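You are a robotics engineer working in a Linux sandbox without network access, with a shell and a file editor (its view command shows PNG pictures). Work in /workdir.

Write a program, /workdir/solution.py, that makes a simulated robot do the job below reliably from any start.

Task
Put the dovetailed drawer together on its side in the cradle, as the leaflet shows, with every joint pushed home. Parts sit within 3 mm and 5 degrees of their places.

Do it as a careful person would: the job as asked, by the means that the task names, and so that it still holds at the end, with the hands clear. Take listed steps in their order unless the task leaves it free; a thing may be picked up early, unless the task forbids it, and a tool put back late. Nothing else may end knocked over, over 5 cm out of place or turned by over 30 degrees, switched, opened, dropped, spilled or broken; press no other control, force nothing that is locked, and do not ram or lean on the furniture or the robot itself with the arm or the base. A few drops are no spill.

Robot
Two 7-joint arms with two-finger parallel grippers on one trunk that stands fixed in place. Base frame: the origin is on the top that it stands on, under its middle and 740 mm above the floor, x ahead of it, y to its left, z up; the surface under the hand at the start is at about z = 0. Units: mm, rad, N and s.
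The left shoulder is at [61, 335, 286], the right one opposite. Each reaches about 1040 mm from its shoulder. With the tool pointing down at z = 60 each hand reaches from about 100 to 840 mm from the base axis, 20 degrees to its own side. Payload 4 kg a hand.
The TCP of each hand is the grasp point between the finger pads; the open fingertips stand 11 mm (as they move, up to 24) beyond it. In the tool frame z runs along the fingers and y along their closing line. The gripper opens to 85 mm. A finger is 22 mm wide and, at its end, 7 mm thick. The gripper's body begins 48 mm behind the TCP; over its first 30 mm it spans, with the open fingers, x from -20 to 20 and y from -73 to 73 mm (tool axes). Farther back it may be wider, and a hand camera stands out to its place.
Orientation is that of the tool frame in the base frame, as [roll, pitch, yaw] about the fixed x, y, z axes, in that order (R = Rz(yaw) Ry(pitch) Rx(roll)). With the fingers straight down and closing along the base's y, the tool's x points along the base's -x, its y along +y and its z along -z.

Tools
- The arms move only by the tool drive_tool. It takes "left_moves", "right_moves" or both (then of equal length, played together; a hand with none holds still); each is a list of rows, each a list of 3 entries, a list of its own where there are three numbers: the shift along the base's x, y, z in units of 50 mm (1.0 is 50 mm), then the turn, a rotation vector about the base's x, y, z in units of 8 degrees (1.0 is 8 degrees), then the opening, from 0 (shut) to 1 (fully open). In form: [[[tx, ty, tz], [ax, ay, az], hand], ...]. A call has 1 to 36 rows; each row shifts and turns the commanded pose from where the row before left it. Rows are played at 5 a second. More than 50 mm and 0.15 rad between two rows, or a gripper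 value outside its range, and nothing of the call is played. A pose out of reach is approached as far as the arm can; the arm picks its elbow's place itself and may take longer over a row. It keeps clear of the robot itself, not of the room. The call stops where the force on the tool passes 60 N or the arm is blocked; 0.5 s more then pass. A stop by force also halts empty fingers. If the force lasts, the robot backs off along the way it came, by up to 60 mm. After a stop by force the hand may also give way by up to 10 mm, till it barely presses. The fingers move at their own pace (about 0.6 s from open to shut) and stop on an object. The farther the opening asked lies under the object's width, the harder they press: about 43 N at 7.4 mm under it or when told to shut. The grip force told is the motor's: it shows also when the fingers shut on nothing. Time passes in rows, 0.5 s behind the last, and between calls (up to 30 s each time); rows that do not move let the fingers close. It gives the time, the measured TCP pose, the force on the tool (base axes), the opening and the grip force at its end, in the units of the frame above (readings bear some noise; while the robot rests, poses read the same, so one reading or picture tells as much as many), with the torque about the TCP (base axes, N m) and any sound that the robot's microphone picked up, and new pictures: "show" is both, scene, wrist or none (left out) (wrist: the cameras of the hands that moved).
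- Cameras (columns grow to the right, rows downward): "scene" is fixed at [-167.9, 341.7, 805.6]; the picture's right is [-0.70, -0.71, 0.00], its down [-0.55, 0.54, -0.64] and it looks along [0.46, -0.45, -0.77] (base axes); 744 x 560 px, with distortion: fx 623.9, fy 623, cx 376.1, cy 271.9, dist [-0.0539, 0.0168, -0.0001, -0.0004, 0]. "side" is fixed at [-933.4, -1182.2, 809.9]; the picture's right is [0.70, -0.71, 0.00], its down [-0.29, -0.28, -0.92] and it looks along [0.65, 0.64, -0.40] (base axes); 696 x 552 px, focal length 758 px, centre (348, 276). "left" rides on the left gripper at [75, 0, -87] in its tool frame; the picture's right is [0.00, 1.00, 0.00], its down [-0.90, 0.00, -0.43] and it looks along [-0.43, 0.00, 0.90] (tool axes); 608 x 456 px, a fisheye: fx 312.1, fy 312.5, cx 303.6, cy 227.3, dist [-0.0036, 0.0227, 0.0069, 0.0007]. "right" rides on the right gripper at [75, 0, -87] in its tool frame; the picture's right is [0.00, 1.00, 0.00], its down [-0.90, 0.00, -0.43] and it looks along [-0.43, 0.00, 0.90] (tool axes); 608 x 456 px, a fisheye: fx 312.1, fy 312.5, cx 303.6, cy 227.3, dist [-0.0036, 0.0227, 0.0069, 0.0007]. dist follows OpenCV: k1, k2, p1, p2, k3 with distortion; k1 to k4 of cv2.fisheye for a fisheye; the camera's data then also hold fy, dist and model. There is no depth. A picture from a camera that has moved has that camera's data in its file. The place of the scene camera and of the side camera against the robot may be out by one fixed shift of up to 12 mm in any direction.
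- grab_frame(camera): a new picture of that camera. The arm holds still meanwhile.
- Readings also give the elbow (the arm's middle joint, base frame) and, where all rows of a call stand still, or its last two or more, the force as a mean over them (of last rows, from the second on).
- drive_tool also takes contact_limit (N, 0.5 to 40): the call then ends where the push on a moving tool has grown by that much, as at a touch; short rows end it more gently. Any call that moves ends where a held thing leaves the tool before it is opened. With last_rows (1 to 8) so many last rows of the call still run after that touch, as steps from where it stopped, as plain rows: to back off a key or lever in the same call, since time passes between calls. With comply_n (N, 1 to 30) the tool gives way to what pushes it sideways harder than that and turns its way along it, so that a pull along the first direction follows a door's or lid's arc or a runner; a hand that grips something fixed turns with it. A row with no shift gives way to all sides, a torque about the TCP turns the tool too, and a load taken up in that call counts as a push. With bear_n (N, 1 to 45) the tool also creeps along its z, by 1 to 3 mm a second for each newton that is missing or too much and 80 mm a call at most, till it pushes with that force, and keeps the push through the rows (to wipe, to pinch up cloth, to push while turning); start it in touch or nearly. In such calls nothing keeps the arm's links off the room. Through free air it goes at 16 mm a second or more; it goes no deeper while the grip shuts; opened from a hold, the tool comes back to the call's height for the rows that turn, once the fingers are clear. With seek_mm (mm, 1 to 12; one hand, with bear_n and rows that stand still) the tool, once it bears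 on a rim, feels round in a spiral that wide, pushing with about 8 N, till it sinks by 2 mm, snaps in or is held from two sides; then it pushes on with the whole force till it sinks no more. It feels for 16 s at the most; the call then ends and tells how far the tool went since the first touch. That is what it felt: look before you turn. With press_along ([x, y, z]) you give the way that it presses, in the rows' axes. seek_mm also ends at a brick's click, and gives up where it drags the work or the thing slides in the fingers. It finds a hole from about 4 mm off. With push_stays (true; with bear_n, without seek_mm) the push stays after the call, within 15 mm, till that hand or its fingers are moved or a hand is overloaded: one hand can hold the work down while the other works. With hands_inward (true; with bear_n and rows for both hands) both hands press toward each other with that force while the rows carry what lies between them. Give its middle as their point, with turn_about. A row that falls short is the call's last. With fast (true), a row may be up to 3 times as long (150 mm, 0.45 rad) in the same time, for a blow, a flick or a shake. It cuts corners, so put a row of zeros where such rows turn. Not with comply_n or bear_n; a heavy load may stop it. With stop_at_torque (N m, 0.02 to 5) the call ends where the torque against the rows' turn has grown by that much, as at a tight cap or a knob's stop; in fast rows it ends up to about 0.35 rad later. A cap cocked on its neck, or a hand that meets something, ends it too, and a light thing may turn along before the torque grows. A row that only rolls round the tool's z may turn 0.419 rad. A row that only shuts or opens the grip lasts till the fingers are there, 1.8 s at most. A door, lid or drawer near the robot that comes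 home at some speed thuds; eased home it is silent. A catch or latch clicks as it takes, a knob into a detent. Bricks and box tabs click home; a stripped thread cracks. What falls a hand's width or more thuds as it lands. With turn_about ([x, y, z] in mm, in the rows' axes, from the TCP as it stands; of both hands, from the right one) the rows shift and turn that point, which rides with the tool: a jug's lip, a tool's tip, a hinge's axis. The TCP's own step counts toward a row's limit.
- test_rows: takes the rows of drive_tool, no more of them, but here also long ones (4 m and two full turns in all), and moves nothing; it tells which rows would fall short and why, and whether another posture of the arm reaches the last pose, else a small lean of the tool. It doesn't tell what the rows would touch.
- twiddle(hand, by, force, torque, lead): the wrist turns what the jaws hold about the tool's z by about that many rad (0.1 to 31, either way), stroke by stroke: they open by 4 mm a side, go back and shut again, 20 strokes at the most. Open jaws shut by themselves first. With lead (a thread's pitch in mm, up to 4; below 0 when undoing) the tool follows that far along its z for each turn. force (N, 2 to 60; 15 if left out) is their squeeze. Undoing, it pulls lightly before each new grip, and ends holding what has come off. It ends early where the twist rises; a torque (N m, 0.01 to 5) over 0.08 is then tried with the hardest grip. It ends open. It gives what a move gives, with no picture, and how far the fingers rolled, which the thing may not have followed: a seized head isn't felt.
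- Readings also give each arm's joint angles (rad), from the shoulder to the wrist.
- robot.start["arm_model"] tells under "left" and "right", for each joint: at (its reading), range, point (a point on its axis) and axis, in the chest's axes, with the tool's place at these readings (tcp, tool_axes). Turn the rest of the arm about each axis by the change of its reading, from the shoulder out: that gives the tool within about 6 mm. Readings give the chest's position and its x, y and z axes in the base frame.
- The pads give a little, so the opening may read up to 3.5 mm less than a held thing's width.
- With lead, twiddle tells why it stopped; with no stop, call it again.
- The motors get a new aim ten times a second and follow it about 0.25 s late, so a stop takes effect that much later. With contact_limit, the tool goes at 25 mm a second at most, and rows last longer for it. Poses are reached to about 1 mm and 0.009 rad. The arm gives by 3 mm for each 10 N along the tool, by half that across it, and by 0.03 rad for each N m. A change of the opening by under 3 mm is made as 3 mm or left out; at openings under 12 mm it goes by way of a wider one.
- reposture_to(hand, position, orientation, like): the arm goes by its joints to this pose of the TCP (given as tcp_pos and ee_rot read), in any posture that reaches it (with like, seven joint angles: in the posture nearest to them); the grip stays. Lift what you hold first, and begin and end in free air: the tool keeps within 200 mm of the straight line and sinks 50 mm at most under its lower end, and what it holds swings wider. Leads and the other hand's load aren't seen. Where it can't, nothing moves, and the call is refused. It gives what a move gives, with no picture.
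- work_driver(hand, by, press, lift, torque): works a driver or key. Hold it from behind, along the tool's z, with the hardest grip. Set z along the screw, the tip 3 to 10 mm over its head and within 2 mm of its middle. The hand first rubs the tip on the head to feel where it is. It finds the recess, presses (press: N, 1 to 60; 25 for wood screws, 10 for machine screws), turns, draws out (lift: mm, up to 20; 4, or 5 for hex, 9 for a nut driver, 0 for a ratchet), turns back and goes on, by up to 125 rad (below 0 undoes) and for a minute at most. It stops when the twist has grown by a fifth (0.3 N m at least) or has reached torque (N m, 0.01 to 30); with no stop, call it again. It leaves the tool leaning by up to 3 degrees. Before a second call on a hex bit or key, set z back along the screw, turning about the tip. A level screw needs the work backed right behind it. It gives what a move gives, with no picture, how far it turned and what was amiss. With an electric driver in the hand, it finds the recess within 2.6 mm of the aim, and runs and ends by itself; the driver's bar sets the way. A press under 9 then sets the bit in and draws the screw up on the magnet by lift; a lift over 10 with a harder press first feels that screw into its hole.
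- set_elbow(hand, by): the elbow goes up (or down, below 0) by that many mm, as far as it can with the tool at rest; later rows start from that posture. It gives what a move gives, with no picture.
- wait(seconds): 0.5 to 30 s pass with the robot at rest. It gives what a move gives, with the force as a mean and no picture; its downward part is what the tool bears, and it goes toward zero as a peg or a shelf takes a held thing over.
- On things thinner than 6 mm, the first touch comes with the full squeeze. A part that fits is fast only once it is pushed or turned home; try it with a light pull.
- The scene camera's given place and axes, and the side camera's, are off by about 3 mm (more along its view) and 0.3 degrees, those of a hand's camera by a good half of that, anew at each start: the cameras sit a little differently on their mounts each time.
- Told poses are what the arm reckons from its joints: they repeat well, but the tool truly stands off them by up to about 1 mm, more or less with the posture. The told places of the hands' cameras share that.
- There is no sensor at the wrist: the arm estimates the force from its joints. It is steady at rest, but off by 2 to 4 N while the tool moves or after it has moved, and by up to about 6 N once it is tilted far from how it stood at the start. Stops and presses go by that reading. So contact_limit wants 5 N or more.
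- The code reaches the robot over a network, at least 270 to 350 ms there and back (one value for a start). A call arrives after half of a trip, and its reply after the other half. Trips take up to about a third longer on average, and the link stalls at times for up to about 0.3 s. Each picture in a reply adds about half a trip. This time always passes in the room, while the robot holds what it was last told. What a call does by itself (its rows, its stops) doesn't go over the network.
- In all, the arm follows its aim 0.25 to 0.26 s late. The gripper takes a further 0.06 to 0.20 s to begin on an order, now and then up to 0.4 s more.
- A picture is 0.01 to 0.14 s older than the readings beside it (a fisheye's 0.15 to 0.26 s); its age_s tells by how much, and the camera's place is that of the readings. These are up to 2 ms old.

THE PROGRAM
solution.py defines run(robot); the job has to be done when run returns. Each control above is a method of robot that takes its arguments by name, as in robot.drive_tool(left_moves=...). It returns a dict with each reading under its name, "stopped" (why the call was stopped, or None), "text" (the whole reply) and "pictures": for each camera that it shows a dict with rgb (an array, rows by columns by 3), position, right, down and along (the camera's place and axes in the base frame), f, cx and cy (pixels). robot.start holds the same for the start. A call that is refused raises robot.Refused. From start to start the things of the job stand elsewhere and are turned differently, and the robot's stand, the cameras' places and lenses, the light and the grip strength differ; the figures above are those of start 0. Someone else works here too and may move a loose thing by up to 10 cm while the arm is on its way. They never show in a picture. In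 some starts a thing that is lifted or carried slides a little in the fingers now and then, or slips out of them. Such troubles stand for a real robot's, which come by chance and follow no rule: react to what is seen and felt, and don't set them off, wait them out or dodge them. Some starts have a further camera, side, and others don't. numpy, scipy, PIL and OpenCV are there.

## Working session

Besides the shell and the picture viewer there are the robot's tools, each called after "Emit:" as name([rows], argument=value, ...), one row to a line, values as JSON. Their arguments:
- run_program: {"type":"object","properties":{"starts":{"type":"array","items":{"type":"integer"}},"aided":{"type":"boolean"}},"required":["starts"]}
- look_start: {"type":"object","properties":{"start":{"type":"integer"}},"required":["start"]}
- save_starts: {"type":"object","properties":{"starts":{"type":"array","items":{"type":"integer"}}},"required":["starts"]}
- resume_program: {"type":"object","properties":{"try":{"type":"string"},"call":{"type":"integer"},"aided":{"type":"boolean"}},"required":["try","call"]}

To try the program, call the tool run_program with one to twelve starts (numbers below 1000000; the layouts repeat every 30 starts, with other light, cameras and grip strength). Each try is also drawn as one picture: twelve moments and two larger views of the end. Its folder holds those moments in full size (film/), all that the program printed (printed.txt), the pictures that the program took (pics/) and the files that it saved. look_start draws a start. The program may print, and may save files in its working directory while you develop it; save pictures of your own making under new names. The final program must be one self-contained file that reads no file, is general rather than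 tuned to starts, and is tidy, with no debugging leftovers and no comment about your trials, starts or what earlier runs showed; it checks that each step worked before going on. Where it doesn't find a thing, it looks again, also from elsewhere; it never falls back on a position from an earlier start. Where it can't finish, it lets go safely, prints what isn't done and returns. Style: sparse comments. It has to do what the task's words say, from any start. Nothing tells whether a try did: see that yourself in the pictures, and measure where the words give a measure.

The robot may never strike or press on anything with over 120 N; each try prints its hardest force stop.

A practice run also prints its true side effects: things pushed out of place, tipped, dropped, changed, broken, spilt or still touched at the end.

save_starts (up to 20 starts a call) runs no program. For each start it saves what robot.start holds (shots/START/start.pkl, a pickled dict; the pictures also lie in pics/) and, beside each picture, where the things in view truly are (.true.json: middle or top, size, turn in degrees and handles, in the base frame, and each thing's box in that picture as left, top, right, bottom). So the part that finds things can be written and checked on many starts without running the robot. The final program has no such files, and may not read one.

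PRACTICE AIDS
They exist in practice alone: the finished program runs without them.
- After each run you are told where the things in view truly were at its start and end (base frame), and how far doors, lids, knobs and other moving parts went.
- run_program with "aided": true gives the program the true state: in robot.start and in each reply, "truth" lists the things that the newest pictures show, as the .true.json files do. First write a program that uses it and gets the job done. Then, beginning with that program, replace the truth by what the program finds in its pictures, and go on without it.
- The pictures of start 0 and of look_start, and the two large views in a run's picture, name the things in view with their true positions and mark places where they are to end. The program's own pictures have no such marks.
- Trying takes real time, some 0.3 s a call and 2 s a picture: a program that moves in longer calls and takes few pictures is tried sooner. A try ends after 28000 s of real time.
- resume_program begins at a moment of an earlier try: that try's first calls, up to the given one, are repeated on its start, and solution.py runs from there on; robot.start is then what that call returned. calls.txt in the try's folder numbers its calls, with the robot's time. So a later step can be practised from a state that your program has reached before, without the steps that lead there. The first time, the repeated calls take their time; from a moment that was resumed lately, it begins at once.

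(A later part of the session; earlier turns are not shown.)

View /workdir/tmp/a.png

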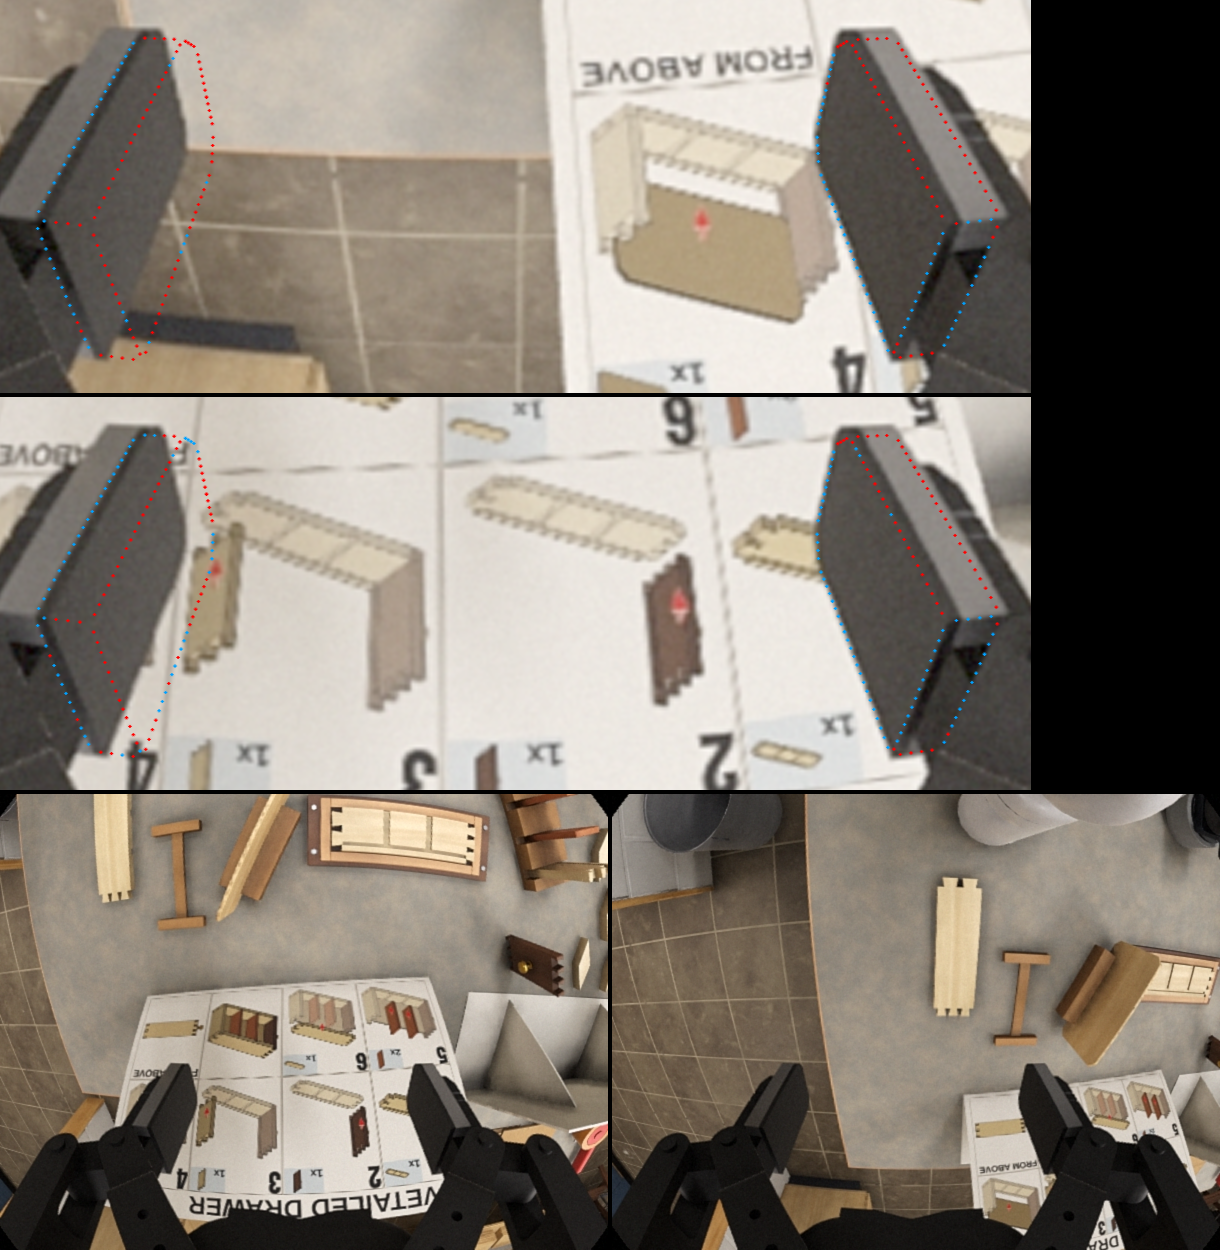

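```bash
cd /workdir; ls; ls src tools runs; wc -l src/*.py; cat src/a_geom.py src/b_parts.py
```

```text
pics
runs
shots
solution.py
src
start0
tmp
tools
runs:
003_start0
004_start0
005_start0
006_start0
007_start0
008_start0
009_start0
010_start0
010_start1
011_start33
011_start38
011_start40
011_start43
011_start45
011_start50
011_start52
011_start54
011_start56
011_start58

src:
a_geom.py
b_parts.py
c_fit.py
d_hand.py
e_find.py

tools:
base.py
cam.py
dbg.py
dump.py
e1.py
list.py
load.py
logs.py
mont.py
t1.py
t2.py
t3.py
t4.py
t5.py
t6.py
t7.py
t8.py
x1.py
x2.py
x_common.py
  135 src/a_geom.py
  109 src/b_parts.py
  129 src/c_fit.py
   97 src/d_hand.py
  213 src/e_find.py
  683 total
"""Assembles the dovetailed drawer on its side in the cradle (mm, rad, N)."""
import itertools

import cv2
import numpy as np
from scipy import ndimage
from scipy.spatial import ConvexHull, cKDTree
from scipy.spatial.transform import Rotation

X, Y, Z = np.eye(3)
DEG = np.pi / 180


# ---------------------------------------------------------------- poses

def unit(v):
    return v / (np.linalg.norm(v, axis=-1, keepdims=True) + 1e-12)


def turn(v):
    return cv2.Rodrigues(np.asarray(v, float))[0]


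def turn_of(R):
    return Rotation.from_matrix(R).as_rotvec()


def pose(p=(0, 0, 0), R=np.eye(3)):
    T = np.eye(4)
    T[:3, :3], T[:3, 3] = R, p
    return T


def inv(T):
    return pose(-T[:3, :3].T @ T[:3, 3], T[:3, :3].T)


def apply(T, P):
    return np.asarray(P, float) @ T[:3, :3].T + T[:3, 3]


def twist(x):
    return pose(x[:3], turn(x[3:6]))


def twist_of(T):
    return np.r_[T[:3, 3], turn_of(T[:3, :3])]


def shifted(T, d):
    return pose(d) @ T


def angle_between(A, B):
    return np.linalg.norm(turn_of(A[:3, :3] @ B[:3, :3].T))


def heading(v):
    return np.arctan2(v[1], v[0])


# ---------------------------------------------------------------- solids

def box(x, y, z):
    return np.array(list(itertools.product(x, y, z)), float)


def prism(outline, z):
    return np.array([(x, y, h) for x, y in outline for h in z], float)


class Solid:
    """A union of convex pieces, each given by its corners."""

    def __init__(self, pieces):
        self.pieces = [np.asarray(p, float) for p in pieces]
        self.hulls = [ConvexHull(p) for p in self.pieces]
        faces = [np.unique(np.round(h.equations, 5), axis=0) for h in self.hulls]
        most = max(map(len, faces))
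        self.faces = np.array([np.resize(f, (most, 4)) for f in faces], np.float32)
        self.corners = np.vstack(self.pieces)

    def gaps(self, P):
        """Distance (at least) from each point to the solid; negative inside."""
        P = np.asarray(P, np.float32)
        out = np.full(len(P), np.inf, np.float32)
        for f in self.faces:
            np.minimum(out, (f[:, :3] @ P.T + f[:, 3:]).max(0), out=out)
        return out

    def entry(self, eye, P):
        """Fraction of the way from the eye to each point at which the solid is met."""
        way = (np.asarray(P) - eye).astype(np.float32).T
        first = np.full(len(P), np.inf, np.float32)
        for f in self.faces:
            rate = f[:, :3] @ way
            rate[np.abs(rate) < 1e-6] = 1e-6
            t = -(f[:, :3] @ eye.astype(np.float32) + f[:, 3])[:, None] / rate
            enter = np.where(rate < 0, t, 0).max(0)
            leave = np.where(rate > 0, t, np.inf).min(0)
            np.minimum(first, np.where(enter < leave, enter, np.inf), out=first)
        return first


class Shape(Solid):
    """A solid with sample points along its true edges and on its skin."""

    def __init__(self, pieces, step=2.0, round_pieces=()):
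        super().__init__(list(pieces) + list(round_pieces))
        points, along, line = [], [], []
        for corners, hull in zip(pieces, self.hulls):
            for i, others in enumerate(hull.neighbors):
                for j in others[others > i]:
                    if hull.equations[i, :3] @ hull.equations[j, :3] > 0.999:
                        continue
                    a, b = corners[np.intersect1d(hull.simplices[i], hull.simplices[j])]
                    length = np.linalg.norm(b - a)
                    if length < 2.4:
                        continue
                    n = max(1, int((length - 1) / (step if length > 20 else 0.75 * step)))
                    s = (0.5 + (length - 1) * (np.arange(n) + 0.5) / n) / length
                    points.append(a + s[:, None] * (b - a))
                    along.append(np.tile(unit(b - a), (n, 1)))
                    line.append(np.full(n, len(line)))
        P, T, line = np.vstack(points), np.vstack(along), np.concatenate(line)
        u = unit(np.cross(T, [0.31, 0.57, 0.76]))
        angles = np.arange(24) * np.pi / 12
        ring = np.cos(angles)[:, None, None] * u + np.sin(angles)[:, None, None] * np.cross(T, u)
        outside = self.gaps((P + 0.1 * ring).reshape(-1, 3)).reshape(24, -1) > 1e-4
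        keep = (outside.sum(0) > 2) & (np.abs(outside.sum(0) - 12) > 1)
        for i, j in sorted(cKDTree(np.hstack([P, 9 * np.abs(T)])).query_pairs(0.3 * step)):
            if keep[i] and np.linalg.norm(np.cross(P[j] - P[i], T[i])) < 0.05:
                keep[j] = False
        self.points, self.along, self.line = P[keep], T[keep], line[keep]
        self.outward = unit((ring * outside[..., None]).sum(0))[keep]


# ---------------------------------------------------------------- the parts
# Every part's frame is at its middle, with the axes that it has in the finished
# drawer: x toward the bottom panel, y toward the front, z up.

HALF_WIDTH, HALF_LENGTH, BOARD = 28.0, 95.0, 12.0
SHOULDER = HALF_LENGTH - BOARD
INNER_HEIGHT = 96.0
PIN_LENGTH = 11.5
GROOVE, GROOVE_DEPTH = (16.7, 21.3), 4.3
HOUSING, HOUSING_WIDTH = 27.7, 8.6
PLAY, TAPER = 0.3, 2.0
FRONT_PINS = [(-28, -21.9), (-12.0, -5.2), (5.2, 12.0), (21.9, 28)]
BACK_PINS = [(-28, -20.5), (-4.5, 4.5), (20.5, 28)]


def side_pieces():
    low, floor, top = -BOARD / 2, BOARD / 2 - GROOVE_DEPTH, BOARD / 2
    end = SHOULDER - PLAY
    pieces = [box((-HALF_WIDTH, HALF_WIDTH), (-end, end), (low, floor)),
              box((GROOVE[1], HALF_WIDTH), (-end, end), (floor, top))]
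    near, far = HOUSING - HOUSING_WIDTH / 2, HOUSING + HOUSING_WIDTH / 2
    for y in ((-end, -far), (-near, near), (far, end)):
        pieces.append(box((-HALF_WIDTH, GROOVE[0]), y, (floor, top)))
    for sign, pins in ((1, FRONT_PINS), (-1, BACK_PINS)):
        pieces.append(box(GROOVE, (sign * (end - 0.8), sign * end), (floor, top)))
        for (_, a), (b, _) in zip(pins, pins[1:]):
            a, b = a + PLAY, b - PLAY
            pieces.append(prism([(a, sign * end), (b, sign * end), (b + TAPER, sign * HALF_LENGTH),
                                 (a - TAPER, sign * HALF_LENGTH)], (low, top)))
    return pieces


def end_pieces(pins, sign):
    """The front (sign 1) or the back (sign -1)."""
    outer, inner = sign * BOARD / 2, -sign * BOARD / 2
    floor, h = inner + sign * GROOVE_DEPTH, INNER_HEIGHT / 2
    pieces = [box((-HALF_WIDTH, GROOVE[0]), (inner, outer), (-h, h)),
              box(GROOVE, (floor, outer), (-h, h)),
              box((GROOVE[1], HALF_WIDTH), (inner, outer), (-h, h))]
    for a, b in pins:
        narrow = (a + TAPER * (a > -HALF_WIDTH), b - TAPER * (b < HALF_WIDTH))
        outline = [(a, inner), (b, inner), (narrow[1], outer), (narrow[0], outer)]
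        pieces += [prism(outline, (up * h, up * (h + PIN_LENGTH - 0.15))) for up in (1, -1)]
    return pieces


def knob_pieces():
    def rings(*profile):
        return np.array([(r * np.cos(a), y, r * np.sin(a)) for y, r in profile for a in np.arange(8) * np.pi / 4])
    return [rings((6, 3.5), (15, 3.5)), rings((14, 4), (18, 9.5), (22, 9.5), (25, 4))]


def cradle_pieces():
    z = -15.0
    return [box((-45.5, 45.5), (-127, 127), (z, z + 9)),
            box((-40.5, -28.4), (-95.4, 95.4), (z + 9, z + 17)), box((28.4, 40.5), (-95.4, 95.4), (z + 9, z + 17)),
            box((-40.5, 40.5), (-107.5, -95.4), (z + 9, z + 17)), box((-40.5, 40.5), (95.4, 107.5), (z + 9, z + 17))]


def block_pieces(length, width, slots, slot_width):
    cuts = [-length / 2] + [x + a * slot_width / 2 for x in slots for a in (-1, 1)] + [length / 2]
    across = (-width / 2, width / 2)
    return [box(cuts[::len(cuts) - 1], across, (-15, -7))] + [box(x, across, (-7, 15)) for x in zip(cuts[::2], cuts[1::2])]


SIDE = Shape(side_pieces())
UPPER = Shape([p * (1, 1, -1) for p in side_pieces()])
CRADLE = Shape(side_pieces() + cradle_pieces())
FRONT = Shape(end_pieces(FRONT_PINS, 1), round_pieces=knob_pieces())
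BACK = Shape(end_pieces(BACK_PINS, -1))
DIVIDER = Shape([box((-22, 22), (-4, 4), (-51.7, 51.7))])
PANEL = Shape([np.vstack([box((-2, 2), (-86.5, 86.5), (-44, 44)), box((-2, 2), (-78.5, 78.5), (-52, 52))])])
BLOCK = Shape(block_pieces(200, 75, (-75, -25, 25, 75), 14), step=3)
PANEL_BLOCK = Shape(block_pieces(55, 120, (0,), 7), step=3)
REST = Shape([box((-60, 60), (-6, 6), (-7, 0))] + [box(x, (-34, 34), (-7, 7)) for x in ((-72, -60), (60, 72))], step=3)


# ---------------------------------------------------------------- the hand, in its tool frame

def finger_advance(width):
    """How much farther out the fingers stand at this opening than when wide open."""
    return np.sqrt(57.0 ** 2 - (width / 2 - 7.2) ** 2) - 44.7


def pad_pieces(width):
    outline = [(x * a, z + finger_advance(width)) for x, z in ((11, -27), (11, 7), (7, 11)) for a in (1, -1)]
    return [np.array([(x, side * (width / 2 + y), z) for x, z in outline for y in across])
            for side in (1, -1) for across in [(0.0, 6.5)]]


def hand_pieces(width):
    w, a = width / 2, finger_advance(width)
    pieces = pad_pieces(width)
    for side in (1, -1):
        link = [(14, w - 1, a - 27), (14, w + 14, a - 26), (14, w + 31, a - 33), (14, max(w + 33, 66), -62),
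                (20, w - 4, a - 46), (20, 4, -80), (20, 60, -100), (20, w + 12, a - 44)]
        pieces += [box((-8, 8), (side * (w + 5), side * (w + 12)), (a - 27, a)),
                   np.array([(s * x, side * y, z) for x, y, z in link for s in (1, -1)])]
    ring = [(np.cos(t), np.sin(t)) for t in np.arange(12) * np.pi / 6]
    pieces.append(np.vstack([box((-16, 16), (-19, 19), (-49, -50)), box((-30, 30), (-30, 30), (-66, -67)),
                             prism(np.multiply(ring, 39), (-100, -140))]))
    return pieces


WRIST_PIECES = [prism([(47 * np.cos(t), 47 * np.sin(t)) for t in np.arange(12) * np.pi / 6], (-140, -330)),
                box((30, 97), (-20, 20), (-127, -76)), box((30, 88), (-47, 47), (-180, -138)),
                box((-62, -30), (-15, 15), (-118, -73))]
```

```bash
cd /workdir; cat src/c_fit.py src/d_hand.py
```

```text
# ---------------------------------------------------------------- pictures

class View:
    """A picture from a hand's fisheye camera; points are given in the camera's frame."""

    def __init__(self, picture):
        self.rgb = np.asarray(picture["rgb"])[..., :3].astype(np.float32)
        u, _, v = np.linalg.svd(np.array([picture["right"], picture["down"], picture["along"]], float).T)
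        self.told = pose(picture["position"], u @ v)
        self.focal = np.array([picture["f"], picture["fy"]])
        self.centre = np.array([picture["cx"], picture["cy"]])
        self.dist = np.asarray(picture["dist"], float)
        self.size = np.array(self.rgb.shape[1::-1])
        self.shares = None

    def stretch(self, angle):
        a2, k = angle * angle, self.dist
        return 1 + a2 * (k[0] + a2 * (k[1] + a2 * (k[2] + a2 * k[3])))

    def project(self, P):
        r = np.hypot(P[..., 0], P[..., 1]) + 1e-9
        angle = np.minimum(np.arctan2(r, P[..., 2]), 1.5)
        return P[..., :2] * (angle * self.stretch(angle) / r)[..., None] * self.focal + self.centre

    def rays(self, uv):
        flat = (uv - self.centre) / self.focal
        angle = r = np.linalg.norm(flat, axis=-1, keepdims=True) + 1e-9
        for _ in range(6):
            angle = r / self.stretch(angle)
        return np.concatenate([flat / r * np.sin(angle), np.cos(angle)], -1)

    def shows(self, uv, margin=4):
        inside = ((uv > margin) & (uv < self.size - 1 - margin)).all(-1)
        return inside & (np.linalg.norm((uv - self.centre) / self.focal, axis=-1) < 1.12)


def sample(image, uv):
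    flat = uv.reshape(-1, 2).astype(np.float32)
    padded = np.zeros((-(-len(flat) // 512) * 512 or 512, 2), np.float32)
    padded[:len(flat)] = flat
    out = cv2.remap(image, padded.reshape(-1, 512, 2), None, cv2.INTER_LINEAR, borderMode=cv2.BORDER_REPLICATE)
    return out.reshape(len(padded), -1)[:len(flat)].reshape(uv.shape[:-1] + image.shape[2:])


def visible_edges(view, shape, T, blockers=()):
    """Edge samples of a shape that the camera sees; T and the blockers' poses are in its frame."""
    P = shape.points + 0.12 * shape.outward
    keep = np.flatnonzero(view.shows(view.project(apply(T, P))))
    keep = keep[shape.entry(inv(T)[:3, 3], P[keep]) > 1]
    for solid, S in blockers:
        to_solid = inv(S)
        keep = keep[solid.entry(to_solid[:3, 3], apply(to_solid @ T, P[keep] + 0.5 * shape.outward[keep])) > 1]
    uv = view.project(apply(T, shape.points[keep]))
    step = view.project(apply(T, shape.points[keep] + 0.5 * shape.along[keep])) - uv
    long_enough = np.linalg.norm(step, axis=1) * np.linalg.norm(apply(T, shape.points[keep]), axis=1) > 25
    normal = unit(step)[:, ::-1] * (1, -1)
    return keep[long_enough], uv[long_enough], normal[long_enough]


def crowded(uv, normal, gap=2.2):
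    """Which samples have another edge running too close beside them to be told apart."""
    out = np.zeros(len(uv), bool)
    i, j = cKDTree(uv).query_pairs(4.0, output_type="ndarray").T
    across = np.abs(((uv[j] - uv[i]) * normal[i]).sum(1))
    close = (np.abs((normal[i] * normal[j]).sum(1)) > 0.9) & (across > 0.35) & (across < gap)
    out[i[close]] = out[j[close]] = True
    return out


def find_edges(view, uv, normal, reach):
    """Offset along each normal to the likeliest colour step, and how clear that step is."""
    s = np.arange(-np.ceil(2 * reach) - 2, np.ceil(2 * reach) + 2.1, 0.5)
    tangent = normal[:, ::-1] * (1, -1)
    lines = uv[:, None] + s[None, :, None] * normal[:, None]
    colour = sum(sample(view.rgb, lines + t * tangent[:, None]) for t in (-1.2, 0, 1.2)) / 3
    slope = np.linalg.norm(ndimage.gaussian_filter1d(colour, 1.3, axis=1, order=1), axis=2) * 2
    contrast = slope / (colour.mean(2) + 45)
    peak = np.zeros(slope.shape, bool)
    peak[:, 2:-2] = ((slope[:, 1:-1] >= slope[:, :-2]) & (slope[:, 1:-1] > slope[:, 2:]))[:, 1:-1]
    clear = np.clip((contrast - 0.025) / 0.09, 0, 1)
    best = np.clip((peak * clear * (1 + np.minimum(contrast, 0.5)) * np.exp(-0.5 * (s / reach) ** 2)).argmax(1), 1, len(s) - 2)
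    n = np.arange(len(uv))
    a, b, c = slope[n, best - 1], slope[n, best], slope[n, best + 1]
    offset = s[best] + 0.25 * np.clip((a - c) / np.minimum(a - 2 * b + c, -1e-6), -1, 1)
    return offset, (peak * clear)[n, best]


class Fit:
    """Moves parameters until the edges of shapes lie on the edges in the pictures.

    layout(x) lists (view, shape, pose in the camera's frame, blockers); spread is each
    parameter's prior deviation about zero.
    """

    def __init__(self, layout, spread, reaches=(5, 3.5, 2.5, 1.8, 1.2, 1.0, 1.0), start=None):
        spread = np.asarray(spread, float)
        x = np.zeros(len(spread)) if start is None else np.array(start, float)
        delta = np.minimum(spread * 1e-2, 1e-3)
        for reach in reaches:
            self.matches = []
            for view, shape, T, blockers in layout(x):
                index, uv, normal = visible_edges(view, shape, T, blockers)
                offset, clear = find_edges(view, uv, normal, reach)
                weight = clear * np.where(crowded(uv, normal), 0.15, 1)
                # errors along one edge go together, so long edges count less for each sample
                weight /= np.sqrt(1 + np.bincount(shape.line[index], minlength=1)[shape.line[index]] / 6)
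                self.matches.append((index, uv + offset[:, None] * normal, normal, weight, clear))
            weight = np.concatenate([m[3] for m in self.matches])
            r = self.residuals(layout(x))
            J = np.array([(self.residuals(layout(x + d)) - r) / d.sum() for d in np.diag(delta)]).T
            noise, step = max(0.45, 0.45 * reach), np.zeros(len(x))
            for _ in range(4):
                w = weight / noise ** 2 / (1 + ((r + J @ step) / (1.3 * noise)) ** 2) ** 2
                H = (J.T * w) @ J + np.diag(spread ** -2.0)
                step = -np.linalg.solve(H, (J.T * w) @ r + x / spread ** 2)
            x = x + step
        self.x, self.covariance = x, np.linalg.inv(H)
        self.errors = self.residuals(layout(x))
        hit = np.concatenate([np.minimum(1, 2 * m[4]) for m in self.matches]) * np.exp(-0.5 * (self.errors / 0.9) ** 2)
        self.hits = np.split(hit, np.cumsum([len(m[0]) for m in self.matches])[:-1])
        self.count = len(hit)
        self.quality = hit.sum() / (len(hit) + 10)
        self.evidence = (hit - 0.4).sum()

    def residuals(self, placed):
        return np.concatenate([((view.project(apply(T, shape.points[index])) - target) * normal).sum(1)
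                               for (view, shape, T, _), (index, target, normal, *_) in zip(placed, self.matches)])


# ---------------------------------------------------------------- the arms

DOWN = np.diag([-1.0, 1.0, -1.0])
MOUNT = pose([75.1, 0, -87.6], turn([-0.349, -0.349, 1.5427]))


def spin_of(R):
    """The part of a rotation that is about the vertical."""
    x, y, z, w = Rotation.from_matrix(R).as_quat()
    return (2 * np.arctan2(z, w) + np.pi) % (2 * np.pi) - np.pi


class Hand:
    def __init__(self, robot, name):
        self.robot, self.name = robot, name
        self.side = 1 if name == "left" else -1
        self.read(robot.start)
        self.aim, self.opening = self.tool.copy(), min(1.0, self.width / 85)
        self.mount, self.hold, self.load = MOUNT, None, None

    def read(self, reply):
        def of(key):
            return np.array(reply[f"{self.name}_{key}"], float)
        self.tool = pose(of("tcp_pos"), Rotation.from_euler("xyz", of("ee_rot")).as_matrix())
        self.force, self.joints = of("force"), of("joint angles")
        self.width, self.squeeze = float(of("grip_width")), float(of("finger_force"))
        self.reply = reply

    def calibrate(self, view):
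        """Finds how the camera sits on the hand from its sight of the open fingers."""
        pads = Shape(pad_pieces(self.width), step=1.5)
        links = Solid(hand_pieces(self.width)[2:6:2])
        fit = Fit(lambda x: [(view, pads, inv(MOUNT @ twist(x)), [(links, inv(MOUNT @ twist(x)))])],
                  [1.2, 1.2, 2.2] + [0.002] * 3, reaches=(8, 6, 4, 3, 2, 1.5, 1, 1))
        if fit.quality > 0.35:
            self.mount = MOUNT @ twist(fit.x)

    def path(self, start, goal, winding=0, pace=45.0):
        spin = spin_of(goal[:3, :3] @ start[:3, :3].T)
        lean = turn_of(turn(-spin * Z) @ goal[:3, :3] @ start[:3, :3].T)
        spin += 2 * np.pi * winding
        shift = goal[:3, 3] - start[:3, 3]
        n = int(max(np.linalg.norm(shift) / pace, (abs(spin) + np.linalg.norm(lean)) / 0.14)) + 1
        return [pose(start[:3, 3] + s * shift, turn(s * spin * Z) @ turn(s * lean) @ start[:3, :3])
                for s in np.arange(1, n + 1) / n]

    def rows(self, poses):
        return [[((b[:3, 3] - a[:3, 3]) / 50).tolist(), (turn_of(b[:3, :3] @ a[:3, :3].T) / (8 * DEG)).tolist(),
                 float(self.opening)] for a, b in zip([self.aim] + poses, poses)]

    def route(self, goals):
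        """Paths through the goals, each turning the way round that the wrist allows; None if out of reach."""
        paths, marks = [], []
        for start, goal in zip([self.aim] + goals, goals):
            for winding in (0, -1 if spin_of(goal[:3, :3] @ start[:3, :3].T) > 0 else 1):
                path = self.path(start, goal, winding)
                trial = marks + path[::-12][::-1]
                if "short" not in self.robot.test_rows(**{self.name + "_moves": self.rows(trial)})["text"]:
                    break
            else:
                return None
            paths.append(path)
            marks = trial
        return paths

    def play(self, poses, show=None, **options):
        """Drives through the poses; returns why the arm stopped early, or None."""
        while poses:
            now, poses = poses[:36], poses[36:]
            if show and not poses:
                options["show"] = show
            self.read(self.robot.drive_tool(**{self.name + "_moves": self.rows(now)}, **options))
            stopped = self.reply["stopped"] or ("out of reach" if "out of reach" in self.reply["text"] else None)
            self.aim = self.tool.copy() if stopped or "bear_n" in options else now[-1]
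            if stopped:
                return stopped
        return None

    def move(self, goal, pace=45.0, rest=1, **options):
        return self.play(self.path(self.aim, goal, pace=pace) + [goal] * rest, **options)

    def grip(self, opening):
        self.opening = opening
        return self.play([self.aim] * 3)

    def view(self):
        """A picture from where the hand rests, with the camera's place and the hand as it stands in the way."""
        pictures = self.reply.get("pictures") or {}
        if self.name not in pictures:
            pictures = self.robot.grab_frame(camera=self.name)["pictures"]
        view = View(pictures[self.name])
        view.tool, view.mount = self.tool, self.mount
        view.from_base = inv(self.tool @ self.mount)
        view.hand = (Solid(hand_pieces(self.width)), inv(self.mount))
        return view
```

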